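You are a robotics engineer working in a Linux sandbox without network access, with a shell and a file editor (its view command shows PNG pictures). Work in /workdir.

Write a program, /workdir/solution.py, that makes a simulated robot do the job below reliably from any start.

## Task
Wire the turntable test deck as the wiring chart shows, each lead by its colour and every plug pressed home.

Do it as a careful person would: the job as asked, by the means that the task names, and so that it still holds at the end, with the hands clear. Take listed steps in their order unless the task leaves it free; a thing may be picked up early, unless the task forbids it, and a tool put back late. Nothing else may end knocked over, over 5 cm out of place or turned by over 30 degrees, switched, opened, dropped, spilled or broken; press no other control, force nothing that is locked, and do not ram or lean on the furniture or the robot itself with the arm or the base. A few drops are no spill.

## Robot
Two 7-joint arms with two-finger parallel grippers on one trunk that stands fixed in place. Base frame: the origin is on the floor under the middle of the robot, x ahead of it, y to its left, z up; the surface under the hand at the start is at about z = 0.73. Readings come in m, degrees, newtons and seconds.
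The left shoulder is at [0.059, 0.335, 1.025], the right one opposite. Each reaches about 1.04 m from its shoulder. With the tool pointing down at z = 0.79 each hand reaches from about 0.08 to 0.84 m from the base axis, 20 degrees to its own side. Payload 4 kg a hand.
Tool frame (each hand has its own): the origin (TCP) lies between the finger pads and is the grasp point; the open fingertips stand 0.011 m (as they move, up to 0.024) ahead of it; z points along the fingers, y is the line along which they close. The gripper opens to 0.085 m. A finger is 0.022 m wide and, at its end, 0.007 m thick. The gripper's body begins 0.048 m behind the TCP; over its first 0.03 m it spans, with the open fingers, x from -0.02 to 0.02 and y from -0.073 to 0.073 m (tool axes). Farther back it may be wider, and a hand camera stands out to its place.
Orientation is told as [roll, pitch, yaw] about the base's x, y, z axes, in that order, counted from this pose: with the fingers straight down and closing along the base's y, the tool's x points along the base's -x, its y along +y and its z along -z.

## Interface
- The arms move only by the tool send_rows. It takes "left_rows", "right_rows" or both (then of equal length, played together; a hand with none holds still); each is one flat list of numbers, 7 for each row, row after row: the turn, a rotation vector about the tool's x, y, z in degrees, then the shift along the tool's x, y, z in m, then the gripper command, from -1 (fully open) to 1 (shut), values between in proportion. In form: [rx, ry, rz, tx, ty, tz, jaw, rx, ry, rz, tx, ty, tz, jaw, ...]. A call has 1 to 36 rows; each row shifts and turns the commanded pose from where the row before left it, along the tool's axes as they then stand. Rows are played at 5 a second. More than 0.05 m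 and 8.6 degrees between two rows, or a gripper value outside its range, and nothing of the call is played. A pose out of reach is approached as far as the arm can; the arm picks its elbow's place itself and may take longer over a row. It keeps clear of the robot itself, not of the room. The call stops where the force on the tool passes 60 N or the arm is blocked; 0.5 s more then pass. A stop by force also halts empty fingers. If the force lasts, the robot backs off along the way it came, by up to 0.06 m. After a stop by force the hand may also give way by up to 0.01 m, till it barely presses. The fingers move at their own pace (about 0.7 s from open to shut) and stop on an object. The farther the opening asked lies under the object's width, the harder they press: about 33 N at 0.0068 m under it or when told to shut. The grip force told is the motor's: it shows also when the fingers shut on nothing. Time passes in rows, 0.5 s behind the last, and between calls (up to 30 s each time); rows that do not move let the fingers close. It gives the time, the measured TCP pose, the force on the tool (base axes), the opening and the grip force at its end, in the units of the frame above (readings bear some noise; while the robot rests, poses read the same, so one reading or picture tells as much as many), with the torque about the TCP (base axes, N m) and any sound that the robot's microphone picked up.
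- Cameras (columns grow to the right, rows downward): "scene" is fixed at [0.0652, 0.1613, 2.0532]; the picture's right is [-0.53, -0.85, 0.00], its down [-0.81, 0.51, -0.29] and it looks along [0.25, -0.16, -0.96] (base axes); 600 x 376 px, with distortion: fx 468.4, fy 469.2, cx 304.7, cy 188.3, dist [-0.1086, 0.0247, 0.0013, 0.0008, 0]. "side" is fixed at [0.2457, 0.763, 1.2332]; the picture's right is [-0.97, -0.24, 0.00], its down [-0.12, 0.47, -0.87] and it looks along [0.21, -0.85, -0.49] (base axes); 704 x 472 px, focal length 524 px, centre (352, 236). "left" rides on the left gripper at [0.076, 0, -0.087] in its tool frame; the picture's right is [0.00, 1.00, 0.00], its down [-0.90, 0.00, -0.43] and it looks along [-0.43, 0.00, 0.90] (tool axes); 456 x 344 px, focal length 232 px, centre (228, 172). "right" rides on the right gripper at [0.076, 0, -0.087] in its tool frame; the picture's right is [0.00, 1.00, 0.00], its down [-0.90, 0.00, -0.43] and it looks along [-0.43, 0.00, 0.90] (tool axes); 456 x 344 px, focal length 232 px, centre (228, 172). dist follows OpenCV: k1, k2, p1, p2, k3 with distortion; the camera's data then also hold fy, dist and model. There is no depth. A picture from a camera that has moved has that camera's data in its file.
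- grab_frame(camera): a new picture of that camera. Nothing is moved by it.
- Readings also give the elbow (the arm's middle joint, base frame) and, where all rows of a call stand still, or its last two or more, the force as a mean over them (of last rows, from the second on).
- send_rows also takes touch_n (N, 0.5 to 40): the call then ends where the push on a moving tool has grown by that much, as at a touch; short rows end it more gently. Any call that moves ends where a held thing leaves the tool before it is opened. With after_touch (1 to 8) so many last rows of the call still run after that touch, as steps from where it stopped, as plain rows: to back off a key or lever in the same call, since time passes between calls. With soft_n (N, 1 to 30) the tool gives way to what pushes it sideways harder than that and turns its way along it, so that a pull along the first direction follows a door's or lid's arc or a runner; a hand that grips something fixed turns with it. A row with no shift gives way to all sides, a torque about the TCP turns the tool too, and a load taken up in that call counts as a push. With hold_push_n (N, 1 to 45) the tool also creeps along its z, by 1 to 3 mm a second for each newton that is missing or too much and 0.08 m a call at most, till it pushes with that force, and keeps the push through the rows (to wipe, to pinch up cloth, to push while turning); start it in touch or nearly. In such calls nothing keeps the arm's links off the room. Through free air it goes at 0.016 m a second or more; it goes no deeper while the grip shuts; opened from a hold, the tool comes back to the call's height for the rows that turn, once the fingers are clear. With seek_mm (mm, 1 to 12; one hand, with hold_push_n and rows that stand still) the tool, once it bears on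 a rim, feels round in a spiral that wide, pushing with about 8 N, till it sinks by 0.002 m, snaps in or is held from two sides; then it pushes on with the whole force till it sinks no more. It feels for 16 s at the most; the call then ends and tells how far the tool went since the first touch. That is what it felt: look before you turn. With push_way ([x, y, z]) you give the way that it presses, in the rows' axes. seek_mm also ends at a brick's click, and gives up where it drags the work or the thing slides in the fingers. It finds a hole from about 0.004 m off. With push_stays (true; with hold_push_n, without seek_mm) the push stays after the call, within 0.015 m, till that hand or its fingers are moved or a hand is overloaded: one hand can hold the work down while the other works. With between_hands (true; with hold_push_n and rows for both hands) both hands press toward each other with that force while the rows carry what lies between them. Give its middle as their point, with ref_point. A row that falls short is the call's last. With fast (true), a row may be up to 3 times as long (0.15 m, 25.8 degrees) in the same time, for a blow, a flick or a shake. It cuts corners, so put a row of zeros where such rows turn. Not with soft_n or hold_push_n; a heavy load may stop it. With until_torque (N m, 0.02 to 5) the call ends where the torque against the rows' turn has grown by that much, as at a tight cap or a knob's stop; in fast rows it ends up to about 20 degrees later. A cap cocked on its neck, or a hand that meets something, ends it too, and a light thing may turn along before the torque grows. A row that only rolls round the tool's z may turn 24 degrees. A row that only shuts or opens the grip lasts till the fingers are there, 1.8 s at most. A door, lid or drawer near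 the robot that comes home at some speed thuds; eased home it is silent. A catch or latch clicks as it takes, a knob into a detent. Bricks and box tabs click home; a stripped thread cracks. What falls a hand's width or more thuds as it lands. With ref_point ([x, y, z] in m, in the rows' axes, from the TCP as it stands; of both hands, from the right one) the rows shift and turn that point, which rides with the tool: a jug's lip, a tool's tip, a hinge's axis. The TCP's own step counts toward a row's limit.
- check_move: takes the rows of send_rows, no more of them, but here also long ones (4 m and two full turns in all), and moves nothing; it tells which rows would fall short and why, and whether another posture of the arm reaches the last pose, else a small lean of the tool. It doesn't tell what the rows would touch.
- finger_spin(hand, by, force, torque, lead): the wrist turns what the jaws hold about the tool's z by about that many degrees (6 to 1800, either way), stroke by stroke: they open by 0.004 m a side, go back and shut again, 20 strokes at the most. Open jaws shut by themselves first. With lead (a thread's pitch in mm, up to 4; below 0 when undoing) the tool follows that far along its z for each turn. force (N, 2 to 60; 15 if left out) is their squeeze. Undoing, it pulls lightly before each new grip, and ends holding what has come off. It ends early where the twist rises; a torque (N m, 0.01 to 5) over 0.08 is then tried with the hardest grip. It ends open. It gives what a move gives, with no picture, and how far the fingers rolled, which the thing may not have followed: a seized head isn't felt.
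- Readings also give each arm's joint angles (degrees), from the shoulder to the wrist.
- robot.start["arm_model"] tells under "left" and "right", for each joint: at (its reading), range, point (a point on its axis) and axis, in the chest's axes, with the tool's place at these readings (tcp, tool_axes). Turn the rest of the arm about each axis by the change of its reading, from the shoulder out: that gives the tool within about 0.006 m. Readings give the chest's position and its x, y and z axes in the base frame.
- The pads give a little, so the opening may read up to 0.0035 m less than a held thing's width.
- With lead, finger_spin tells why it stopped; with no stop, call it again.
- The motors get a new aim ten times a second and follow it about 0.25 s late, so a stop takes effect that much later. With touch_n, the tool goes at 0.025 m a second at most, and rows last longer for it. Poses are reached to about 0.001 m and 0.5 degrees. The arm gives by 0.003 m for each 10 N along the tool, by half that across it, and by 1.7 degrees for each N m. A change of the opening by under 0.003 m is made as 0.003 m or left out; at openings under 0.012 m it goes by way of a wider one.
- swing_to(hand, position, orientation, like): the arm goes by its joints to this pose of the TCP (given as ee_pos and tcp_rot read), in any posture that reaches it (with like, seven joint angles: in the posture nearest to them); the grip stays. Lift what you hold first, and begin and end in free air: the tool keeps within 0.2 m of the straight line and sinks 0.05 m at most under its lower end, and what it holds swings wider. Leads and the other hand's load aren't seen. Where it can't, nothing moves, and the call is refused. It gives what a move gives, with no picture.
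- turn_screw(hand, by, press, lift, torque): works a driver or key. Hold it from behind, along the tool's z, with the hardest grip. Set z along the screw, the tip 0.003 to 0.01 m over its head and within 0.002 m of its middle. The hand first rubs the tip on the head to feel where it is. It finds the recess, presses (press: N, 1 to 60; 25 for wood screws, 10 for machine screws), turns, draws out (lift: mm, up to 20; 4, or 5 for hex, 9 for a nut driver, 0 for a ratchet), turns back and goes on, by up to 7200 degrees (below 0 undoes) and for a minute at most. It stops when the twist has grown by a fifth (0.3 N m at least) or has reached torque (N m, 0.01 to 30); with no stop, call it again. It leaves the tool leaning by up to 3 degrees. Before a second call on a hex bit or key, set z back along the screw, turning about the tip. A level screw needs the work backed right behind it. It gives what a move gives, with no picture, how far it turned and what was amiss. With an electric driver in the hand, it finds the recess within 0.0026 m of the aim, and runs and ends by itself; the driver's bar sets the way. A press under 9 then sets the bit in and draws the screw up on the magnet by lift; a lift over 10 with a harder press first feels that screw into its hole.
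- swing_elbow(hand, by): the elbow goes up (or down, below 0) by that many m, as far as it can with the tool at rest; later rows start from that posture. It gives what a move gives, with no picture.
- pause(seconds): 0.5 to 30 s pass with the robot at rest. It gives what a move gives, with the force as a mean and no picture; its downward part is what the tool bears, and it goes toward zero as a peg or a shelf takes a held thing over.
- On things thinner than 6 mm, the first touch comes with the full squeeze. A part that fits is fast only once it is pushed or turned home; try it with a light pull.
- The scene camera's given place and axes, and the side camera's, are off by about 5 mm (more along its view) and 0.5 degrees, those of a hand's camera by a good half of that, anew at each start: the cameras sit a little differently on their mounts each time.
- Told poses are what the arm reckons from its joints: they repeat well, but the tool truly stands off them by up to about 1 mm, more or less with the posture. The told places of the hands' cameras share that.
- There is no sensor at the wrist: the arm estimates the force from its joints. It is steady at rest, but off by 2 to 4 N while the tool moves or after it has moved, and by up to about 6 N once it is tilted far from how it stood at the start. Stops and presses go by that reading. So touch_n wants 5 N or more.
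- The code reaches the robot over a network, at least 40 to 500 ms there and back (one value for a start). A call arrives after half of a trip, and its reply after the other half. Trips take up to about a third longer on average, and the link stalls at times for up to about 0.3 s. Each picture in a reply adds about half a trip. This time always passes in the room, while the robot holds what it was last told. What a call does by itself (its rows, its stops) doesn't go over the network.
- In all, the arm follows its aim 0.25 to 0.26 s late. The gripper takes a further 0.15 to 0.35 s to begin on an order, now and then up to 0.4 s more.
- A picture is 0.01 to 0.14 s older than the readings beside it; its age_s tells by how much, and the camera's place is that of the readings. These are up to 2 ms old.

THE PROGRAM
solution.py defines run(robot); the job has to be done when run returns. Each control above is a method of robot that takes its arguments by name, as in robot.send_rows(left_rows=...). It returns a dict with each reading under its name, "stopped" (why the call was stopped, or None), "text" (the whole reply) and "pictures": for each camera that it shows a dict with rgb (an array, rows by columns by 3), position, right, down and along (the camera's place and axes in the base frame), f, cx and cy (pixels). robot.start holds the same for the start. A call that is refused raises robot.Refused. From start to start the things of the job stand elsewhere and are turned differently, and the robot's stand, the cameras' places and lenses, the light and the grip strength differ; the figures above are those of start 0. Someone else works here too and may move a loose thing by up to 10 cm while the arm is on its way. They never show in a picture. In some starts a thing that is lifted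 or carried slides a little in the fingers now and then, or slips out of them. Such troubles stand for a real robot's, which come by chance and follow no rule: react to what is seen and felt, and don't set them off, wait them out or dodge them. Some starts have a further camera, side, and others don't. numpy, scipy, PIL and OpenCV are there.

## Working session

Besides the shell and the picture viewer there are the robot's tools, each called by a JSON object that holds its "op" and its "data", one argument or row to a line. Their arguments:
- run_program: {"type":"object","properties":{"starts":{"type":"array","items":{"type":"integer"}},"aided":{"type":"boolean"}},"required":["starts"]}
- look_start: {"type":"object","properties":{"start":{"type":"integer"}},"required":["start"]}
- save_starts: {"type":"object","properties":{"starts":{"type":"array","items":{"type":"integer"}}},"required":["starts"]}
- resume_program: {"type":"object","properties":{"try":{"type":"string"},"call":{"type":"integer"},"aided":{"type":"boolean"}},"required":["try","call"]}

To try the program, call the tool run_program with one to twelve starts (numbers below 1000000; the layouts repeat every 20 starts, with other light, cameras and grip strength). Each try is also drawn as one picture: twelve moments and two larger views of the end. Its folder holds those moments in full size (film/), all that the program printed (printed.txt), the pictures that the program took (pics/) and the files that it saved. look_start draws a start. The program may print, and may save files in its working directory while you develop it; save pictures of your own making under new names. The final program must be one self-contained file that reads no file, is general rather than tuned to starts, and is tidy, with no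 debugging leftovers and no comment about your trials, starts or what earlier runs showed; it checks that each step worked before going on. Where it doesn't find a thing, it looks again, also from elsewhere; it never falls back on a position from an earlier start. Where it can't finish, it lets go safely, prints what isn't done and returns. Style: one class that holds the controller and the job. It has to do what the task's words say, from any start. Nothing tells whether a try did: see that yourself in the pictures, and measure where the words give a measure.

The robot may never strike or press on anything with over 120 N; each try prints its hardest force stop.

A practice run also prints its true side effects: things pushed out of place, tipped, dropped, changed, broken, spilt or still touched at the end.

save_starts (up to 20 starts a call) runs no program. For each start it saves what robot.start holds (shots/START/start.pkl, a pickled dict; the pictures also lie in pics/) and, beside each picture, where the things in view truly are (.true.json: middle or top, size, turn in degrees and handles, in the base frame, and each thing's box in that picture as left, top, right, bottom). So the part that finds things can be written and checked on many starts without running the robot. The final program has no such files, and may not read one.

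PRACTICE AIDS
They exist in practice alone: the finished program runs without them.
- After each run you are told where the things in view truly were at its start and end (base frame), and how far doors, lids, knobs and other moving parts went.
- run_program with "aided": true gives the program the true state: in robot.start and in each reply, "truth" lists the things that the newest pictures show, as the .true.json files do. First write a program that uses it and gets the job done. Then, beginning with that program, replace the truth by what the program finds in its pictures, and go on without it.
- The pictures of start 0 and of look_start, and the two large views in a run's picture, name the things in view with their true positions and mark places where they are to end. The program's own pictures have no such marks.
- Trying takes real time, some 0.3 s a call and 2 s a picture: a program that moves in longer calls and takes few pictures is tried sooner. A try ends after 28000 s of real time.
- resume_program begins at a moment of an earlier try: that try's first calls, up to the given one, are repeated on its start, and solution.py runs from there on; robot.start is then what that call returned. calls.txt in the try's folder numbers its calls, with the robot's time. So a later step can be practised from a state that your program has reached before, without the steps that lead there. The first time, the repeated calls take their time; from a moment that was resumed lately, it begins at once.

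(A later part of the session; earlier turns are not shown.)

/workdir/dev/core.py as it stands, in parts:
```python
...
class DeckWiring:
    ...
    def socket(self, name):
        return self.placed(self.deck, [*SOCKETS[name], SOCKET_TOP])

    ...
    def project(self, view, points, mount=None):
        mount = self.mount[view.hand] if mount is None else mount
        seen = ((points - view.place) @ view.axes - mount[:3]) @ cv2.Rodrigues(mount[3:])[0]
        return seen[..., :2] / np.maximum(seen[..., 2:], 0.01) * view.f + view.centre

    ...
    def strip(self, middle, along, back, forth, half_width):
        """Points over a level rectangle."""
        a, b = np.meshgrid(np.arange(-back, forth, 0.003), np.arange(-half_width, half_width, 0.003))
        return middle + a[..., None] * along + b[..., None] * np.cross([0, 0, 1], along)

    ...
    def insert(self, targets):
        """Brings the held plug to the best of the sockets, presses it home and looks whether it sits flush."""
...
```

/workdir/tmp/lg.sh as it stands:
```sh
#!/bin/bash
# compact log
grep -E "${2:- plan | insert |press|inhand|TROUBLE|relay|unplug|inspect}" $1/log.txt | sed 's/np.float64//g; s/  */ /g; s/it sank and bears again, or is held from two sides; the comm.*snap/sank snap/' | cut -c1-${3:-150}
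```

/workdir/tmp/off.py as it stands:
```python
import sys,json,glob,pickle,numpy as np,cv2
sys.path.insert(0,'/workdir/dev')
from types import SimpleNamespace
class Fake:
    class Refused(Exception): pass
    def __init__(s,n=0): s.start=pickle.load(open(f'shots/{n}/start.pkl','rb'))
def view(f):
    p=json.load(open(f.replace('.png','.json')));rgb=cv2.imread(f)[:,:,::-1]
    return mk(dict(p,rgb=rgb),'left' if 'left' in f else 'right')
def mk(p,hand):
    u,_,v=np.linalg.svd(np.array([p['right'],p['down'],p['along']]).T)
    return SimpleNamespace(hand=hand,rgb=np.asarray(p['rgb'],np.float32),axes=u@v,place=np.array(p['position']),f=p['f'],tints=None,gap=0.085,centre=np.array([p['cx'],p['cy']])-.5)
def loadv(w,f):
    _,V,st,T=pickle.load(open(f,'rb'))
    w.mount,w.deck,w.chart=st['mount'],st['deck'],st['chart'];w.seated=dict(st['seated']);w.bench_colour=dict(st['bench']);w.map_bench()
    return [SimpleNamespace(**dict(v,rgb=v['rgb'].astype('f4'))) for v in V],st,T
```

{"op": "run_program", "data": {
  "starts": [340,341,342,344,346,347,351,354,355,357,358,359],
  "aided": true
}}

```text
start 340: the program ran to its end; ended at 944 s after 549 calls; force stops 1, the hardest at 60 N; side effects: none; picture: runs/026_start340/film.png
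truly, at the start (base frame, m): black lead middle [0.45, -0.186, 0.733]; black plug middle [0.364, -0.149, 0.736], turned -83.0 degrees; black plug middle [0.369, -0.193, 0.736], turned -83.0 degrees; red lead middle [0.45, 0.271, 0.733]; red plug middle [0.386, 0.34, 0.736], turned -124.0 degrees; red plug middle [0.362, 0.303, 0.736], turned -124.0 degrees; yellow lead middle [0.364, 0.123, 0.733]; yellow plug middle [0.284, 0.111, 0.736], turned -88.0 degrees; yellow plug middle [0.286, 0.067, 0.736], turned -88.0 degrees; blue lead middle [0.546, -0.353, 0.733]; blue plug middle [0.456, -0.325, 0.736], turned -94.0 degrees; blue plug middle [0.454, -0.369, 0.736], turned -94.0 degrees; wiring chart middle [0.711, -0.06, 0.863], turned -95.0 degrees; display lens middle [0.369, -0.45, 0.737], turned -85.0 degrees; scrap tray middle [0.469, 0.515, 0.742], turned -90.0 degrees; backing plate middle [0.554, -0.555, 0.736], turned -88.0 degrees
truly, at the end (base frame, m): black lead middle [0.511, 0.133, 0.81]; black plug middle [0.454, 0.105, 0.767], turned -150.0 degrees; black plug middle [0.543, 0.108, 0.767], turned -76.0 degrees; red lead middle [0.575, -0.011, 0.816]; red plug middle [0.527, -0.045, 0.767], turned -91.0 degrees; red plug middle [0.544, 0.036, 0.767], turned -89.0 degrees; yellow lead middle [0.508, -0.122, 0.795]; yellow plug middle [0.527, -0.085, 0.767], turned -44.0 degrees; yellow plug middle [0.454, -0.124, 0.767], turned -135.0 degrees; blue lead middle [0.476, 0.04, 0.8]; blue plug middle [0.454, 0.065, 0.767], turned 30.0 degrees; blue plug middle [0.454, -0.024, 0.767], turned -151.0 degrees; circuit board middle [0.369, -0.585, 0.742], turned -92.0 degrees; rack hook middle [0.442, 0.662, 0.762], turned -90.0 degrees; display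 lens middle [0.369, -0.45, 0.737], turned -85.0 degrees; scrap tray middle [0.469, 0.515, 0.742], turned -90.0 degrees
The deck is wired as the chart shows.

start 341: the program ran to its end; ended at 1528 s after 909 calls; force stops 0; side effects: none; picture: runs/026_start341/film.png
truly, at the start (base frame, m): black lead middle [0.398, -0.215, 0.734]; black plug middle [0.358, -0.127, 0.736], turned -124.0 degrees; black plug middle [0.334, -0.164, 0.736], turned -124.0 degrees; red lead middle [0.401, 0.231, 0.733]; red plug middle [0.309, 0.246, 0.736], turned -86.0 degrees; red plug middle [0.312, 0.202, 0.736], turned -86.0 degrees; yellow lead middle [0.443, 0.144, 0.733]; yellow plug middle [0.349, 0.146, 0.736], turned -78.0 degrees; yellow plug middle [0.358, 0.103, 0.736], turned -78.0 degrees; blue lead middle [0.438, -0.253, 0.733]; blue plug middle [0.348, -0.228, 0.736], turned -92.0 degrees; blue plug middle [0.346, -0.272, 0.736], turned -92.0 degrees; display lens middle [0.369, -0.5, 0.737], turned -85.0 degrees; backing plate middle [0.554, -0.605, 0.736], turned -88.0 degrees; wiring chart middle [0.717, -0.004, 0.863], turned -80.0 degrees; circuit board middle [0.369, -0.635, 0.742], turned -92.0 degrees
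truly, at the end (base frame, m): black lead middle [0.523, 0.085, 0.804]; black plug middle [0.454, 0.055, 0.767], turned 164.0 degrees; black plug middle [0.544, 0.058, 0.767], turned -76.0 degrees; red lead middle [0.567, -0.072, 0.838]; red plug middle [0.527, -0.095, 0.767], turned 74.0 degrees; red plug middle [0.544, -0.014, 0.767], turned -150.0 degrees; yellow lead middle [0.468, -0.13, 0.816]; yellow plug middle [0.527, -0.135, 0.767], turned -90.0 degrees; yellow plug middle [0.454, -0.175, 0.767], turned -15.0 degrees; blue lead middle [0.472, -0.013, 0.845]; blue plug middle [0.454, -0.075, 0.767], turned 105.0 degrees; blue plug middle [0.454, 0.015, 0.767], turned -180.0 degrees; circuit board middle [0.369, -0.635, 0.742], turned -92.0 degrees; rack hook middle [0.442, 0.612, 0.762], turned -90.0 degrees; display lens middle [0.369, -0.5, 0.737], turned -85.0 degrees; charred hook middle [0.542, 0.612, 0.762], turned -90.0 degrees
The yellow lead needs another go: the plug did not go home in NO.
The yellow lead needs another go: the fingers are 22.0 mm apart, so they hold no plug.
The yellow lead needs another go: the socket is out of reach.
The blue lead needs another go: the fingers are 4.1 mm apart, so they hold no plug.
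The deck is wired as the chart shows.

start 342: the program ran to its end; ended at 1597 s after 886 calls; force stops 4, the hardest at 67 N; side effects: none; picture: runs/026_start342/film.png
truly, at the start (base frame, m): black lead middle [0.349, -0.116, 0.738]; black plug middle [0.264, -0.078, 0.736], turned -101.0 degrees; black plug middle [0.256, -0.121, 0.736], turned -101.0 degrees; red lead middle [0.409, 0.308, 0.734]; red plug middle [0.334, 0.357, 0.736], turned -116.0 degrees; red plug middle [0.314, 0.317, 0.736], turned -116.0 degrees; yellow lead middle [0.482, 0.304, 0.733]; yellow plug middle [0.389, 0.309, 0.736], turned -80.0 degrees; yellow plug middle [0.397, 0.266, 0.736], turned -80.0 degrees; blue lead middle [0.505, -0.204, 0.733]; blue plug middle [0.412, -0.22, 0.736], turned -67.0 degrees; blue plug middle [0.43, -0.26, 0.736], turned -67.0 degrees; wiring chart middle [0.737, 0.036, 0.863], turned -104.0 degrees; scrap tray middle [0.419, 0.565, 0.742], turned -90.0 degrees; cable tie carton middle [0.839, 0.43, 0.75], turned -94.0 degrees; display lens middle [0.319, -0.4, 0.737], turned -85.0 degrees
truly, at the end (base frame, m): black lead middle [0.469, 0.193, 0.803]; black plug middle [0.404, 0.155, 0.767], turned -136.0 degrees; black plug middle [0.493, 0.158, 0.767], turned -74.0 degrees; red lead middle [0.492, 0.037, 0.772]; red plug middle [0.477, 0.005, 0.767], turned -17.0 degrees; red plug middle [0.494, 0.087, 0.767], turned -88.0 degrees; yellow lead middle [0.428, -0.049, 0.848]; yellow plug middle [0.404, -0.075, 0.767], turned -29.0 degrees; yellow plug middle [0.477, -0.035, 0.767], turned -164.0 degrees; blue lead middle [0.438, 0.076, 0.839]; blue plug middle [0.404, 0.025, 0.767], turned -75.0 degrees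; blue plug middle [0.404, 0.115, 0.767], turned 120.0 degrees; circuit board middle [0.319, -0.535, 0.742], turned -92.0 degrees; rack hook middle [0.392, 0.712, 0.762], turned -90.0 degrees; scrap tray middle [0.419, 0.565, 0.742], turned -90.0 degrees; display lens middle [0.319, -0.4, 0.737], turned -85.0 degrees
The red lead needs another go: the plug did not go home in COM.
The red lead needs another go: the plug did not go home in COM.
The red lead needs another go: the plug did not go home in COM.
The deck is wired as the chart shows.

start 344: the program ran to its end; ended at 971 s after 557 calls; force stops 0; side effects: none; picture: runs/026_start344/film.png
truly, at the start (base frame, m): black lead middle [0.404, -0.086, 0.733]; black plug middle [0.335, -0.022, 0.736], turned -122.0 degrees; black plug middle [0.314, -0.06, 0.736], turned -119.0 degrees; red lead middle [0.523, 0.427, 0.733]; red plug middle [0.433, 0.453, 0.736], turned -93.0 degrees; red plug middle [0.431, 0.409, 0.736], turned -93.0 degrees; yellow lead middle [0.382, 0.214, 0.734]; yellow plug middle [0.323, 0.193, 0.736], turned -91.0 degrees; yellow plug middle [0.322, 0.149, 0.736], turned -91.0 degrees; blue lead middle [0.475, -0.199, 0.733]; blue plug middle [0.391, -0.157, 0.736], turned -103.0 degrees; blue plug middle [0.381, -0.2, 0.736], turned -103.0 degrees; wiring chart middle [0.788, 0.048, 0.863], turned -78.0 degrees; display lens middle [0.369, -0.35, 0.737], turned -85.0 degrees; backing plate middle [0.554, -0.455, 0.736], turned -88.0 degrees
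truly, at the end (base frame, m): black lead middle [0.49, 0.23, 0.835]; black plug middle [0.544, 0.208, 0.767], turned -18.0 degrees; black plug middle [0.454, 0.205, 0.767], turned -122.0 degrees; red lead middle [0.516, 0.13, 0.824]; red plug middle [0.527, 0.055, 0.767], turned -91.0 degrees; red plug middle [0.544, 0.136, 0.767], turned -15.0 degrees; yellow lead middle [0.469, 0.028, 0.793]; yellow plug middle [0.454, -0.025, 0.767], turned -122.0 degrees; yellow plug middle [0.527, 0.015, 0.767], turned -14.0 degrees; blue lead middle [0.501, 0.126, 0.813]; blue plug middle [0.453, 0.165, 0.767], turned -60.0 degrees; blue plug middle [0.454, 0.075, 0.767], turned -76.0 degrees; circuit board middle [0.369, -0.485, 0.742], turned -92.0 degrees; rack hook middle [0.442, 0.762, 0.762], turned -90.0 degrees; scrap tray middle [0.469, 0.615, 0.742], turned -90.0 degrees; display lens middle [0.369, -0.35, 0.737], turned -85.0 degrees
The deck is wired as the chart shows.

start 346: the program ran to its end; ended at 1106 s after 652 calls; force stops 0; side effects: none; picture: runs/026_start346/film.png
truly, at the start (base frame, m): black lead middle [0.383, -0.099, 0.733]; black plug middle [0.317, -0.033, 0.736], turned -92.0 degrees; black plug middle [0.316, -0.077, 0.736], turned -92.0 degrees; red lead middle [0.391, 0.262, 0.733]; red plug middle [0.321, 0.325, 0.736], turned -119.0 degrees; red plug middle [0.3, 0.286, 0.736], turned -119.0 degrees; yellow lead middle [0.419, 0.201, 0.734]; yellow plug middle [0.349, 0.212, 0.736], turned -115.0 degrees; yellow plug middle [0.33, 0.172, 0.736], turned -115.0 degrees; blue lead middle [0.535, -0.307, 0.733]; blue plug middle [0.444, -0.286, 0.736], turned -89.0 degrees; blue plug middle [0.444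, -0.33, 0.736], turned -89.0 degrees; wiring chart middle [0.774, -0.022, 0.863], turned -100.0 degrees; display lens middle [0.369, -0.4, 0.737], turned -85.0 degrees; scrap tray middle [0.469, 0.565, 0.742], turned -90.0 degrees; backing plate middle [0.554, -0.505, 0.736], turned -88.0 degrees
truly, at the end (base frame, m): black lead middle [0.506, 0.179, 0.837]; black plug middle [0.544, 0.158, 0.767], turned -75.0 degrees; black plug middle [0.454, 0.156, 0.767], turned -2.0 degrees; red lead middle [0.553, 0.03, 0.784]; red plug middle [0.527, 0.005, 0.767], turned -92.0 degrees; red plug middle [0.544, 0.086, 0.767], turned -75.0 degrees; yellow lead middle [0.52, -0.025, 0.805]; yellow plug middle [0.527, -0.035, 0.767], turned -164.0 degrees; yellow plug middle [0.454, -0.075, 0.767], turned -122.0 degrees; blue lead middle [0.5, 0.074, 0.816]; blue plug middle [0.454, 0.115, 0.767], turned -61.0 degrees; blue plug middle [0.454, 0.025, 0.767], turned -75.0 degrees; circuit board middle [0.369, -0.535, 0.742], turned -92.0 degrees; rack hook middle [0.442, 0.712, 0.762], turned -90.0 degrees; scrap tray middle [0.469, 0.565, 0.742], turned -90.0 degrees; display lens middle [0.369, -0.4, 0.737], turned -85.0 degrees
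The red lead needs another go: the left hand was stopped: stopped in row 6 (left hand): the held thing left the tool; the commanded pose is now the measured one.
The red lead needs another go: the plug did not go home in COM.
The deck is wired as the chart shows.

start 347: the program ran to its end; ended at 2344 s after 1199 calls; force stops 1, the hardest at 67 N; side effects: none; picture: runs/026_start347/film.png
truly, at the start (base frame, m): black lead middle [0.391, -0.251, 0.733]; black plug middle [0.328, -0.183, 0.736], turned -125.0 degrees; black plug middle [0.303, -0.219, 0.736], turned -122.0 degrees; red lead middle [0.499, 0.363, 0.733]; red plug middle [0.406, 0.374, 0.736], turned -83.0 degrees; red plug middle [0.411, 0.33, 0.736], turned -83.0 degrees; yellow lead middle [0.352, 0.139, 0.742]; yellow plug middle [0.307, 0.133, 0.736], turned -113.0 degrees; yellow plug middle [0.29, 0.092, 0.736], turned -113.0 degrees; blue lead middle [0.354, -0.259, 0.734]; blue plug middle [0.266, -0.291, 0.736], turned -55.0 degrees; blue plug middle [0.29, -0.328, 0.736], turned -56.0 degrees; wiring chart middle [0.683, -0.048, 0.863], turned -106.0 degrees; scrap tray middle [0.419, 0.515, 0.742], turned -90.0 degrees
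truly, at the end (base frame, m): black lead middle [0.466, 0.069, 0.839]; black plug middle [0.494, 0.107, 0.767], turned -137.0 degrees; black plug middle [0.404, 0.105, 0.767], turned -121.0 degrees; red lead middle [0.464, 0.065, 0.787]; red plug middle [0.448, 0.13, 0.757], turned -86.0 degrees; red plug middle [0.477, -0.042, 0.771], turned 98.0 degrees; yellow lead middle [0.448, -0.114, 0.779]; yellow plug middle [0.404, -0.125, 0.767], turned 121.0 degrees; yellow plug middle [0.477, -0.085, 0.767], turned -136.0 degrees; blue lead middle [0.454, 0.023, 0.807]; blue plug middle [0.404, -0.025, 0.767], turned -164.0 degrees; blue plug middle [0.405, 0.065, 0.768], turned -59.0 degrees; circuit board middle [0.319, -0.585, 0.742], turned -92.0 degrees; rack hook middle [0.392, 0.662, 0.762], turned -90.0 degrees; display lens middle [0.319, -0.45, 0.737], turned -85.0 degrees; scrap tray middle [0.419, 0.515, 0.742], turned -90.0 degrees
The red lead needs another go: the fingers are 14.8 mm apart, so they hold no plug.
The red lead needs another go: the plug did not go home in COM.
The red lead needs another go: the fingers are 0.0 mm apart, so they hold no plug.
The red lead needs another go: the fingers are 0.0 mm apart, so they hold no plug.
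The red lead needs another go: the socket is out of reach.
The red lead needs another go: the right hand was stopped: stopped in row 11 (right hand): the force on the tool changed by as much as was asked; the commanded pose now lies on the row's line, as far along as the tool got.
The red lead needs another go: no plug was found.
The red lead needs another go: no plug was found.
The red lead needs another go: no plug was found.
Not done: the red plug is not home in OUT; the red plug is not home in COM.

start 351: the program ran to its end; ended at 77 s after 34 calls; force stops 0; side effects: none; picture: runs/026_start351/film.png
truly, at the start (base frame, m): black lead middle [0.434, -0.233, 0.733]; black plug middle [0.338, -0.238, 0.736], turned -59.0 degrees; black plug middle [0.361, -0.276, 0.736], turned -59.0 degrees; red lead middle [0.344, 0.171, 0.733]; red plug middle [0.258, 0.196, 0.736], turned -102.0 degrees; red plug middle [0.249, 0.153, 0.736], turned -102.0 degrees; yellow lead middle [0.498, 0.128, 0.733]; yellow plug middle [0.43, 0.189, 0.736], turned -122.0 degrees; yellow plug middle [0.406, 0.152, 0.736], turned -122.0 degrees; blue lead middle [0.336, -0.322, 0.733]; blue plug middle [0.251, -0.282, 0.736], turned -102.0 degrees; blue plug middle [0.242, -0.325, 0.736], turned -102.0 degrees; wiring chart middle [0.666, 0.057, 0.863], turned -94.0 degrees; scrap tray middle [0.419, 0.465, 0.742], turned -90.0 degrees; display lens middle [0.319, -0.5, 0.737], turned -85.0 degrees; cable tie carton middle [0.839, 0.33, 0.75], turned -94.0 degrees
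truly, at the end (base frame, m): black lead middle [0.434, -0.233, 0.733]; black plug middle [0.338, -0.238, 0.736], turned -59.0 degrees; black plug middle [0.361, -0.276, 0.736], turned -59.0 degrees; red lead middle [0.344, 0.171, 0.733]; red plug middle [0.258, 0.196, 0.736], turned -102.0 degrees; red plug middle [0.249, 0.153, 0.736], turned -102.0 degrees; yellow lead middle [0.498, 0.128, 0.733]; yellow plug middle [0.43, 0.189, 0.736], turned -122.0 degrees; yellow plug middle [0.406, 0.152, 0.736], turned -122.0 degrees; blue lead middle [0.336, -0.322, 0.733]; blue plug middle [0.251, -0.282, 0.736], turned -102.0 degrees; blue plug middle [0.242, -0.325, 0.736], turned -102.0 degrees; circuit board middle [0.319, -0.635, 0.742], turned -92.0 degrees; rack hook middle [0.392, 0.612, 0.762], turned -90.0 degrees; display lens middle [0.319, -0.5, 0.737], turned -85.0 degrees; snap rivet middle [0.412, 0.765, 0.759], turned -90.0 degrees
  return _methods._mean(a, axis=axis, dtype=dtype,
  ret = ret.dtype.type(ret / rcount)
Looking again: the deck was not found.
Looking again: the deck was not found.
Looking again: the deck was not found.
Looking again: the deck was not found.
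Not done: the work was broken off, as looking again did not help.

start 354: the program ran to its end; ended at 916 s after 543 calls; force stops 0; side effects: none; picture: runs/026_start354/film.png
truly, at the start (base frame, m): black lead middle [0.414, -0.132, 0.733]; black plug middle [0.318, -0.121, 0.736], turned -75.0 degrees; black plug middle [0.33, -0.164, 0.736], turned -75.0 degrees; red lead middle [0.389, 0.293, 0.733]; red plug middle [0.306, 0.337, 0.736], turned -104.0 degrees; red plug middle [0.295, 0.294, 0.736], turned -104.0 degrees; yellow lead middle [0.38, 0.165, 0.738]; yellow plug middle [0.327, 0.168, 0.736], turned -120.0 degrees; yellow plug middle [0.306, 0.13, 0.736], turned -120.0 degrees; blue lead middle [0.453, -0.284, 0.733]; blue plug middle [0.359, -0.281, 0.736], turned -78.0 degrees; blue plug middle [0.368, -0.324, 0.736], turned -78.0 degrees; wiring chart middle [0.75, 0.059, 0.863], turned -74.0 degrees; display lens middle [0.369, -0.4, 0.737], turned -85.0 degrees; backing plate middle [0.554, -0.505, 0.736], turned -88.0 degrees
truly, at the end (base frame, m): black lead middle [0.502, 0.151, 0.845]; black plug middle [0.544, 0.158, 0.767], turned -75.0 degrees; black plug middle [0.454, 0.155, 0.767], turned 0.0 degrees; red lead middle [0.565, 0.048, 0.84]; red plug middle [0.527, 0.005, 0.767], turned -89.0 degrees; red plug middle [0.544, 0.086, 0.767], turned -29.0 degrees; yellow lead middle [0.463, -0.027, 0.798]; yellow plug middle [0.454, -0.075, 0.767], turned -135.0 degrees; yellow plug middle [0.527, -0.035, 0.767], turned 31.0 degrees; blue lead middle [0.473, 0.09, 0.797]; blue plug middle [0.454, 0.115, 0.767], turned 31.0 degrees; blue plug middle [0.454, 0.025, 0.767], turned -151.0 degrees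; circuit board middle [0.369, -0.535, 0.742], turned -92.0 degrees; rack hook middle [0.442, 0.712, 0.762], turned -90.0 degrees; scrap tray middle [0.469, 0.565, 0.742], turned -90.0 degrees; display lens middle [0.369, -0.4, 0.737], turned -85.0 degrees
The deck is wired as the chart shows.

start 355: the program ran to its end; ended at 1602 s after 874 calls; force stops 0; side effects: none; picture: runs/026_start355/film.png
truly, at the start (base frame, m): black lead middle [0.605, -0.222, 0.733]; black plug middle [0.512, -0.234, 0.736], turned -69.0 degrees; black plug middle [0.528, -0.275, 0.736], turned -69.0 degrees; red lead middle [0.586, 0.346, 0.733]; red plug middle [0.494, 0.36, 0.736], turned -86.0 degrees; red plug middle [0.497, 0.317, 0.736], turned -86.0 degrees; yellow lead middle [0.426, 0.171, 0.733]; yellow plug middle [0.357, 0.227, 0.736], turned -126.0 degrees; yellow plug middle [0.332, 0.191, 0.736], turned -126.0 degrees; blue lead middle [0.455, -0.336, 0.733]; blue plug middle [0.365, -0.309, 0.736], turned -93.0 degrees; blue plug middle [0.363, -0.353, 0.736], turned -93.0 degrees; wiring chart middle [0.769, 0.073, 0.863], turned -94.0 degrees; display lens middle [0.369, -0.45, 0.737], turned -85.0 degrees; scrap tray middle [0.469, 0.515, 0.742], turned -90.0 degrees
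truly, at the end (base frame, m): black lead middle [0.51, 0.074, 0.789]; black plug middle [0.544, 0.108, 0.767], turned -136.0 degrees; black plug middle [0.454, 0.105, 0.767], turned 16.0 degrees; red lead middle [0.574, -0.024, 0.823]; red plug middle [0.544, 0.037, 0.768], turned 148.0 degrees; red plug middle [0.527, -0.045, 0.767], turned -90.0 degrees; yellow lead middle [0.478, -0.124, 0.796]; yellow plug middle [0.454, -0.125, 0.767], turned 123.0 degrees; yellow plug middle [0.527, -0.085, 0.767], turned 30.0 degrees; blue lead middle [0.489, 0.018, 0.828]; blue plug middle [0.454, -0.025, 0.767], turned -151.0 degrees; blue plug middle [0.453, 0.065, 0.767], turned -60.0 degrees; circuit board middle [0.369, -0.585, 0.742], turned -92.0 degrees; rack hook middle [0.442, 0.662, 0.762], turned -90.0 degrees; display lens middle [0.369, -0.45, 0.737], turned -85.0 degrees; scrap tray middle [0.469, 0.515, 0.742], turned -90.0 degrees
The yellow lead needs another go: the plug did not go home in A.
The yellow lead needs another go: the plug did not go home in A.
The yellow lead needs another go: the plug did not go home in A.
The deck is wired as the chart shows.

start 357: the program ran to its end; ended at 162 s after 91 calls; force stops 0; side effects: none; picture: runs/026_start357/film.png
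truly, at the start (base frame, m): black lead middle [0.441, -0.156, 0.733]; black plug middle [0.382, -0.082, 0.736], turned -101.0 degrees; black plug middle [0.373, -0.125, 0.736], turned -101.0 degrees; red lead middle [0.589, 0.217, 0.733]; red plug middle [0.502, 0.252, 0.736], turned -98.0 degrees; red plug middle [0.496, 0.209, 0.736], turned -99.0 degrees; yellow lead middle [0.486, 0.195, 0.733]; yellow plug middle [0.4, 0.231, 0.736], turned -100.0 degrees; yellow plug middle [0.392, 0.188, 0.736], turned -100.0 degrees; blue lead middle [0.459, -0.314, 0.733]; blue plug middle [0.379, -0.265, 0.736], turned -108.0 degrees; blue plug middle [0.366, -0.307, 0.736], turned -108.0 degrees; display lens middle [0.419, -0.45, 0.737], turned -85.0 degrees
truly, at the end (base frame, m): black lead middle [0.441, -0.156, 0.733]; black plug middle [0.382, -0.082, 0.736], turned -101.0 degrees; black plug middle [0.373, -0.125, 0.736], turned -101.0 degrees; red lead middle [0.589, 0.217, 0.733]; red plug middle [0.502, 0.252, 0.736], turned -98.0 degrees; red plug middle [0.496, 0.209, 0.736], turned -99.0 degrees; yellow lead middle [0.486, 0.195, 0.733]; yellow plug middle [0.4, 0.231, 0.736], turned -100.0 degrees; yellow plug middle [0.392, 0.188, 0.736], turned -100.0 degrees; blue lead middle [0.459, -0.314, 0.733]; blue plug middle [0.379, -0.265, 0.736], turned -108.0 degrees; blue plug middle [0.366, -0.307, 0.736], turned -108.0 degrees; circuit board middle [0.419, -0.585, 0.742], turned -92.0 degrees; rack hook middle [0.492, 0.662, 0.762], turned -90.0 degrees; display lens middle [0.419, -0.45, 0.737], turned -85.0 degrees; scrap tray middle [0.519, 0.515, 0.742], turned -90.0 degrees
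  return _methods._mean(a, axis=axis, dtype=dtype,
  ret = ret.dtype.type(ret / rcount)
Looking again: the deck was not found.
Looking again: the deck was not found.
Looking again: the sockets were not found.
Looking again: the sockets were not found.
Not done: the work was broken off, as looking again did not help.

start 358: the program ran to its end; ended at 884 s after 549 calls; force stops 0; side effects: none; picture: runs/026_start358/film.png
truly, at the start (base frame, m): black lead middle [0.378, -0.176, 0.734]; black plug middle [0.303, -0.128, 0.736], turned -73.0 degrees; black plug middle [0.315, -0.17, 0.736], turned -73.0 degrees; red lead middle [0.504, 0.311, 0.733]; red plug middle [0.433, 0.373, 0.736], turned -119.0 degrees; red plug middle [0.414, 0.334, 0.736], turned -115.0 degrees; yellow lead middle [0.516, 0.233, 0.733]; yellow plug middle [0.421, 0.231, 0.736], turned -79.0 degrees; yellow plug middle [0.435, 0.19, 0.736], turned -73.0 degrees; blue lead middle [0.449, -0.314, 0.733]; blue plug middle [0.367, -0.268, 0.736], turned -106.0 degrees; blue plug middle [0.355, -0.311, 0.736], turned -106.0 degrees; wiring chart middle [0.681, -0.126, 0.863], turned -89.0 degrees
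truly, at the end (base frame, m): black lead middle [0.46, 0.143, 0.798]; black plug middle [0.494, 0.108, 0.767], turned -59.0 degrees; black plug middle [0.404, 0.105, 0.767], turned 43.0 degrees; red lead middle [0.463, 0.027, 0.792]; red plug middle [0.477, -0.045, 0.767], turned -105.0 degrees; red plug middle [0.494, 0.036, 0.767], turned -13.0 degrees; yellow lead middle [0.447, -0.108, 0.847]; yellow plug middle [0.477, -0.085, 0.767], turned -45.0 degrees; yellow plug middle [0.404, -0.125, 0.767], turned 43.0 degrees; blue lead middle [0.413, 0.033, 0.788]; blue plug middle [0.404, 0.065, 0.767], turned -59.0 degrees; blue plug middle [0.404, -0.025, 0.767], turned -166.0 degrees; circuit board middle [0.319, -0.585, 0.742], turned -92.0 degrees; rack hook middle [0.392, 0.662, 0.762], turned -90.0 degrees; display lens middle [0.319, -0.45, 0.737], turned -85.0 degrees; scrap tray middle [0.419, 0.515, 0.742], turned -90.0 degrees
The deck is wired as the chart shows.

start 359: the program ran to its end; ended at 1023 s after 595 calls; force stops 0; side effects: none; picture: runs/026_start359/film.png
truly, at the start (base frame, m): black lead middle [0.323, -0.093, 0.733]; black plug middle [0.25, -0.033, 0.736], turned -91.0 degrees; black plug middle [0.249, -0.077, 0.736], turned -91.0 degrees; red lead middle [0.457, 0.411, 0.733]; red plug middle [0.363, 0.414, 0.736], turned -78.0 degrees; red plug middle [0.372, 0.371, 0.736], turned -78.0 degrees; yellow lead middle [0.37, 0.207, 0.733]; yellow plug middle [0.287, 0.209, 0.736], turned -94.0 degrees; yellow plug middle [0.283, 0.165, 0.736], turned -94.0 degrees; blue lead middle [0.418, -0.273, 0.733]; blue plug middle [0.332, -0.236, 0.736], turned -100.0 degrees; blue plug middle [0.324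, -0.279, 0.736], turned -100.0 degrees; wiring chart middle [0.765, 0.041, 0.863], turned -87.0 degrees
truly, at the end (base frame, m): black lead middle [0.47, 0.12, 0.821]; black plug middle [0.404, 0.155, 0.767], turned -165.0 degrees; black plug middle [0.494, 0.158, 0.767], turned -74.0 degrees; red lead middle [0.509, 0.043, 0.78]; red plug middle [0.477, 0.005, 0.767], turned -45.0 degrees; red plug middle [0.494, 0.086, 0.767], turned -74.0 degrees; yellow lead middle [0.461, -0.072, 0.796]; yellow plug middle [0.477, -0.035, 0.767], turned -30.0 degrees; yellow plug middle [0.404, -0.075, 0.767], turned -135.0 degrees; blue lead middle [0.421, 0.09, 0.828]; blue plug middle [0.404, 0.115, 0.767], turned 31.0 degrees; blue plug middle [0.404, 0.025, 0.767], turned -153.0 degrees; rack hook middle [0.392, 0.712, 0.762], turned -90.0 degrees; circuit board middle [0.319, -0.535, 0.742], turned -92.0 degrees; scrap tray middle [0.419, 0.565, 0.742], turned -90.0 degrees; display lens middle [0.319, -0.4, 0.737], turned -85.0 degrees
The deck is wired as the chart shows.
```

```bash
cd /workdir && cp dev/core.py dev/core_026.py && python - <<'EOF'
import cv2,glob,numpy as np
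rows=[]
for s in (351,357):
    fs=[f for f in sorted(glob.glob(f'runs/026_start{s}/pics/*.png')) if not f.split('/')[-1].startswith('000')]
    sel=fs[:2]+[fs[-1]]; print(sel)
    rows.append(np.hstack([cv2.imread(f) for f in sel]))
    for f in sel[:2]:
        im=cv2.imread(f)[:200,:,::-1].reshape(-1,3); print(np.median(im,0))
cv2.imwrite('tmp/s.png',np.vstack(rows))
EOF
```

```text
['runs/026_start351/pics/002_left.png', 'runs/026_start351/pics/010_right.png', 'runs/026_start351/pics/040_right.png']
[133. 136. 129.]
[ 97. 113. 116.]
['runs/026_start357/pics/002_left.png', 'runs/026_start357/pics/010_right.png', 'runs/026_start357/pics/104_right.png']
[100. 108. 104.]
[88. 91. 87.]
```

View /workdir/tmp/s.png

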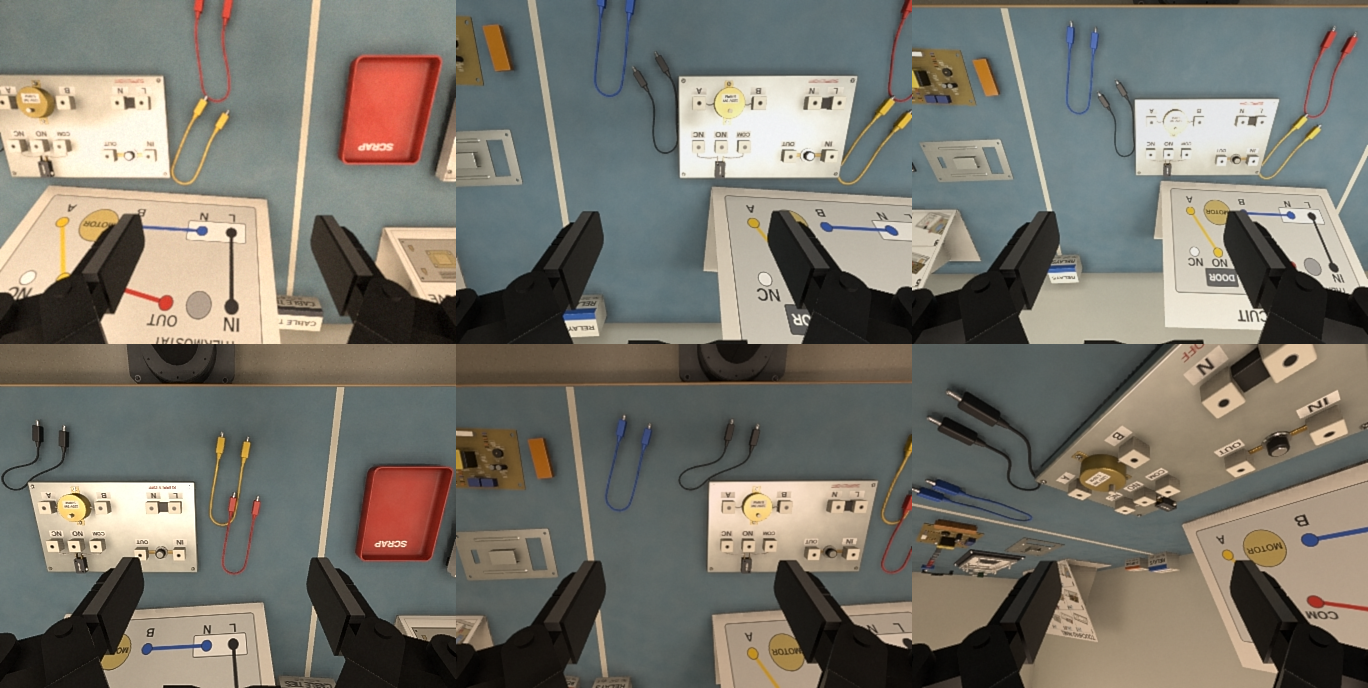

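{"op": "save_starts", "data": {
  "starts": [1000,1001,1002,1003,1004,1005,1006,1007,1008,1009,1010,1011,1012,1013,1014,1015,1016,1017,351,357]
}}

```text
shots/1000: start.pkl, pics/000_scene.true.json, pics/000_right.true.json, pics/000_left.true.json, pics/000_side.true.json
shots/1001: start.pkl, pics/000_scene.true.json, pics/000_right.true.json, pics/000_left.true.json, pics/000_side.true.json
shots/1002: start.pkl, pics/000_scene.true.json, pics/000_right.true.json, pics/000_left.true.json, pics/000_side.true.json
shots/1003: start.pkl, pics/000_scene.true.json, pics/000_right.true.json, pics/000_left.true.json, pics/000_side.true.json
shots/1004: start.pkl, pics/000_scene.true.json, pics/000_right.true.json, pics/000_left.true.json, pics/000_side.true.json
shots/1005: start.pkl, pics/000_scene.true.json, pics/000_right.true.json, pics/000_left.true.json, pics/000_side.true.json
shots/1006: start.pkl, pics/000_scene.true.json, pics/000_right.true.json, pics/000_left.true.json, pics/000_side.true.json
shots/1007: start.pkl, pics/000_scene.true.json, pics/000_right.true.json, pics/000_left.true.json, pics/000_side.true.json
shots/1008: start.pkl, pics/000_scene.true.json, pics/000_right.true.json, pics/000_left.true.json, pics/000_side.true.json
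shots/1009: start.pkl, pics/000_scene.true.json, pics/000_right.true.json, pics/000_left.true.json, pics/000_side.true.json
shots/1010: start.pkl, pics/000_scene.true.json, pics/000_right.true.json, pics/000_left.true.json, pics/000_side.true.json
shots/1011: start.pkl, pics/000_scene.true.json, pics/000_right.true.json, pics/000_left.true.json, pics/000_side.true.json
shots/1012: start.pkl, pics/000_scene.true.json, pics/000_right.true.json, pics/000_left.true.json, pics/000_side.true.json
shots/1013: start.pkl, pics/000_scene.true.json, pics/000_right.true.json, pics/000_left.true.json, pics/000_side.true.json
shots/1014: start.pkl, pics/000_scene.true.json, pics/000_right.true.json, pics/000_left.true.json, pics/000_side.true.json
shots/1015: start.pkl, pics/000_scene.true.json, pics/000_right.true.json, pics/000_left.true.json, pics/000_side.true.json
shots/1016: start.pkl, pics/000_scene.true.json, pics/000_right.true.json, pics/000_left.true.json, pics/000_side.true.json
shots/1017: start.pkl, pics/000_scene.true.json, pics/000_right.true.json, pics/000_left.true.json, pics/000_side.true.json
shots/351: start.pkl, pics/000_scene.true.json, pics/000_right.true.json, pics/000_left.true.json, pics/000_side.true.json
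shots/357: start.pkl, pics/000_scene.true.json, pics/000_right.true.json, pics/000_left.true.json, pics/000_side.true.json
```

```bash
cd /workdir && R="plan|insert|press|miss|inhand|hover|inspect|higher|TROUBLE|relay|unplug|short|retrace|pinch|proud|laying|heard (pop|thud)"; tmp/lg.sh runs/026_start342 "$R" 170 | sed "s/{'seek_mm': /s/; s/{}//; s/it sank and bears.*/S/" | sed -n '/plan red COM/,/plan black/p' | head -70
```

```text
[241 221] plan red COM None left 52 0.028 30 3.54
[249 226] hover [-0.1 0.8 0. 0. -0.3] 0.95 err [0. 0.5 0.3] yaw 1 tilt 89
[254 230] insert left COM None 45 51.8 0.0
[269 259] inhand err [ 0.3 0. -1.3] yaw -0 tilt 0
[278 276] press 32 s5} None [ 0.4761 0.0041 0.7729 98.7945 45.2901] [0.8, -1.1, 2.5] 0.0031 S
[278 276] miss COM [-1.3 -1. 1.9]
[280 281] press 32  None [ 0.4761 0.004 0.7729 99.8979 45.6434] [-6.3, 3.7, 32.2] 0.0029 
[282 286] press 45  None [ 0.4764 0.0041 0.7703 99.1964 45.6254] [-8.9, 6.3, 45.1] 0.0004 
[282 286] higher COM
[290 299] press 32  None [ 0.4772 0.0052 0.771 90.4999 45.6206] [-11.8, 2.0, 32.5] -0.0051 
[292 301] press 45  None [ 0.477 0.0051 0.771 91.1002 45.7598] [-14.8, 4.1, 45.4] -0.0053 
[305 323] press 32 s9} None [ 0.4771 0.0055 0.7739 94.0018 44.819 ] [-0.4, 0.6, 0.4] -0.0029 S
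[305 323] miss COM [-0.3 0.3 2.9]
[307 328] press 32  None [ 0.4769 0.0052 0.7739 95.5046 45.4712] [-8.6, 3.6, 31.8] -0.0032 
[309 335] press 45  None [ 0.4748 0.0029 0.7684 94.8088 45.5433] [-14.0, 4.1, 45.3] -0.0086 
[309 335] higher COM
[322 364] press 32  None [ 0.4771 0.005 0.7713 91.4985 45.4 ] [-7.4, 2.6, 31.1] -0.0075 
[325 369] press 45  None [ 0.4769 0.0048 0.7713 92.2986 45.6394] [-10.7, 4.2, 44.9] -0.0077 
[328 374] TROUBLE red the plug did not go home in COM
[328 375] laying [0.29 0.07 0.736 0. 4.495] True 0
[389 433] inspect red [ 0.3427 0.0862 0.7409 12.4121 337.6077] [0.84, 0.72] err [-1.8 0.1 -0.2] yaw -7 tilt 80
[400 439] plan red COM None right 39 0.028 -15 4.42
[406 443] hover [ 0.4 0. -0. 0. -1.1] 0.84 err [-1.4 0.2 -0.2] yaw -9 tilt 80
[415 450] insert right COM None -15 38.9 0.0
[426 472] inhand err [-0.9 0. -0.9] yaw 34 tilt 4
[433 489] press 32 s5} None [ 0.4791 0.0048 0.7735 99.2582 -16.8692] [-0.9, 1.8, 2.1] 0.0029 S
[433 489] miss COM [ 1.7 -0.4 2.5]
[436 494] press 32  None [ 0.4793 0.005 0.7726 100.6571 -17.2139] [-9.3, -3.0, 32.2] 0.0018 
[438 499] press 45  None [ 0.4793 0.0049 0.7719 101.2561 -17.4452] [-12.6, -5.2, 44.8] 0.001 
[438 499] higher COM
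[446 514] press 32  None [ 0.4778 0.0065 0.771 90.1 -17.5387] [-9.0, -4.5, 31.2] -0.0011 
[448 519] press 45  None [ 0.4776 0.0065 0.771 90.7001 -17.6758] [-11.0, -6.1, 45.1] -0.0012 
[466 559] press 32 s9} None [ 0.4749 0.0068 0.7716 96.023 -17.6105] [-1.3, 1.3, 0.8] -0.0016 S
[466 559] miss COM [-2.5 1.6 0.6]
[468 564] press 32  None [ 0.4747 0.0066 0.7712 97.6392 -18.2666] [-10.7, -3.7, 32.2] -0.0024 
[470 569] press 45  None [ 0.4747 0.0066 0.7711 98.1419 -18.3765] [-13.8, -6.0, 45.5] -0.0025 
[470 569] higher COM
[479 586] press 32  None [ 0.4778 0.0068 0.7711 90.2 -17.8988] [-13.1, -3.9, 32.7] -0.0035 
[481 591] press 45  None [ 0.4778 0.0068 0.771 90.7 -18.1023] [-16.2, -6.5, 45.3] -0.0037 
[485 598] TROUBLE red the plug did not go home in COM
[485 600] laying [ 0.29 0.13 0.736 0. -47.081] True 0
[548 660] inspect red [ 0.3423 0.1 0.7413 4.1449 238.0893] [0.85, 0.69] err [-0.1 1.2 -1. ] yaw -3 tilt 93
[560 668] plan red COM None right 58 0.023 -255 6.9
[567 672] hover [ 0.7 -1.2 -0. -0. -0.1] 0.85 err [ 0.7 0. -1. ] yaw -3 tilt 93
[572 680] insert right COM None -255 58.5 0.0
[586 715] inhand err [ 0.8 -1.9 -2.9] yaw -3 tilt 9
[598 748] press 32 s5} None [ 0.4775 0.002 0.7688 98.1693 -254.7373] [0.5, 3.2, 2.5] 0.0001 S
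[598 748] miss COM [ 0.1 -3.1 -2.2]
[600 754] press 32  None [ 0.4781 0.0021 0.769 98.3733 -254.2256] [-10.5, 1.8, 48.5] 0.0002 
[601 757] press 45  None [ 0.4783 0.0022 0.7689 98.1583 -253.9864] [-0.2, 2.5, 1.2] 0.0002 the force on the to
[601 757] higher COM
[608 770] press 32  None [ 0.4776 0.0049 0.7703 91.6039 -253.5546] [-5.2, -2.9, 31.4] 0.0065 
[610 774] press 45  None [ 0.4772 0.0054 0.7637 92.0018 -253.497 ] [-6.8, -6.6, 45.2] -0.0002 
[629 817] press 32 s9} None [ 0.4773 0.0048 0.7643 96.7995 -255.0818] [0.2, 2.7, 2.6] -0.0001 S
[629 817] miss COM [-0.1 -0.4 -6.7]
[631 823] press 32  None [ 0.4773 0.0047 0.7643 98.2009 -254.5434] [-4.9, -3.5, 29.8] -0.0002 
[633 827] press 45  None [ 0.4773 0.0048 0.7644 98.1994 -254.0919] [0.1, 3.9, 3.3] -0.0001 the force on the to
[633 827] higher COM
[640 840] press 32  snap [ 0.4776 0.0052 0.7695 91.1003 -253.6595] [-6.6, -5.2, 32.2] 0.006 
[647 848] proud COM 1.25
[647 848] pinch COM 1.69 true z 1 tilt 4
[657 861] heard pop
[657 862] insert right COM None -285 58.8 -0.03
[667 890] inhand err [ 0.6 -0.3 -1.6] yaw 0 tilt 3
[685 936] press 32 s5} None [ 0.4761 0.0043 0.7753 91.6178 -289.7131] [-1.5, -1.3, 8.8] 0.008 
[685 936] miss COM [-1.2 -0.8 4.3]
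[689 945] press 32  snap [ 0.477 0.005 0.7704 91.5021 -284.8949] [-4.6, -6.5, 31.5] 0.0031 
[697 953] proud COM 1.5
[697 953] pinch COM 2.08 true z 1 tilt 4
[706 966] heard pop
```

```bash
cd /workdir && cat > tmp/ov.py <<'EOF'
"""over-socket pictures of the presses that did not click at the first go"""
import sys,re; sys.path.insert(0,'tmp')
from off import *
import core
w=core.DeckWiring(Fake())
ims=[]
for d in sys.argv[2:]:
    L=[re.sub(r' +',' ',l.strip()) for l in open(d+'/log.txt')]
    fs=sorted(glob.glob(d+'/*_over.pkl')); k=-1
    for i,l in enumerate(L):
        if '] insert ' in l: name=l.split()[4]; way=l.split()[5]
        if '] inhand' in l:
            k+=1; seq=[]
            for m in L[i+1:]:
                if re.search(r'\] (insert|found)',m): break
                seq.append(m)
            bad=any('did not go home' in m for m in seq); pin=[m for m in seq if '] pinch' in m and 'true z 2' in m]
            n=sum('] press' in m for m in seq)
            if bad or pin or n>=int(sys.argv[1]):
                V,st,T=loadv(w,fs[k]); v=V[0]
                u,r=w.project(v,w.socket(name)+[0,0,0.01])
                M=np.array([[1.6,0,130-1.6*u],[0,1.6,130-1.6*r]],float)
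                im=np.ascontiguousarray(cv2.warpAffine(v.rgb,M,(260,260),flags=cv2.INTER_CUBIC).clip(0,255).astype('u1')[::-1,::-1])
                cv2.putText(im,f"{d[-3:]} {name} {way} {'FAIL' if bad else 'pinch' if pin else n}",(3,250),0,0.55,(0,255,0),2)
                ims.append(im)
while len(ims)%5: ims.append(0*ims[0])
cv2.imwrite('tmp/s.png',np.vstack([np.hstack(ims[i:i+5]) for i in range(0,len(ims),5)])[...,::-1])
EOF
python tmp/ov.py 5 runs/026_start34* runs/026_start354 runs/026_start355 runs/026_start358 runs/026_start359 runs/021_start3{21,24,26,34,38} runs/020_start30{2,3}
```

```text
(no output)
```

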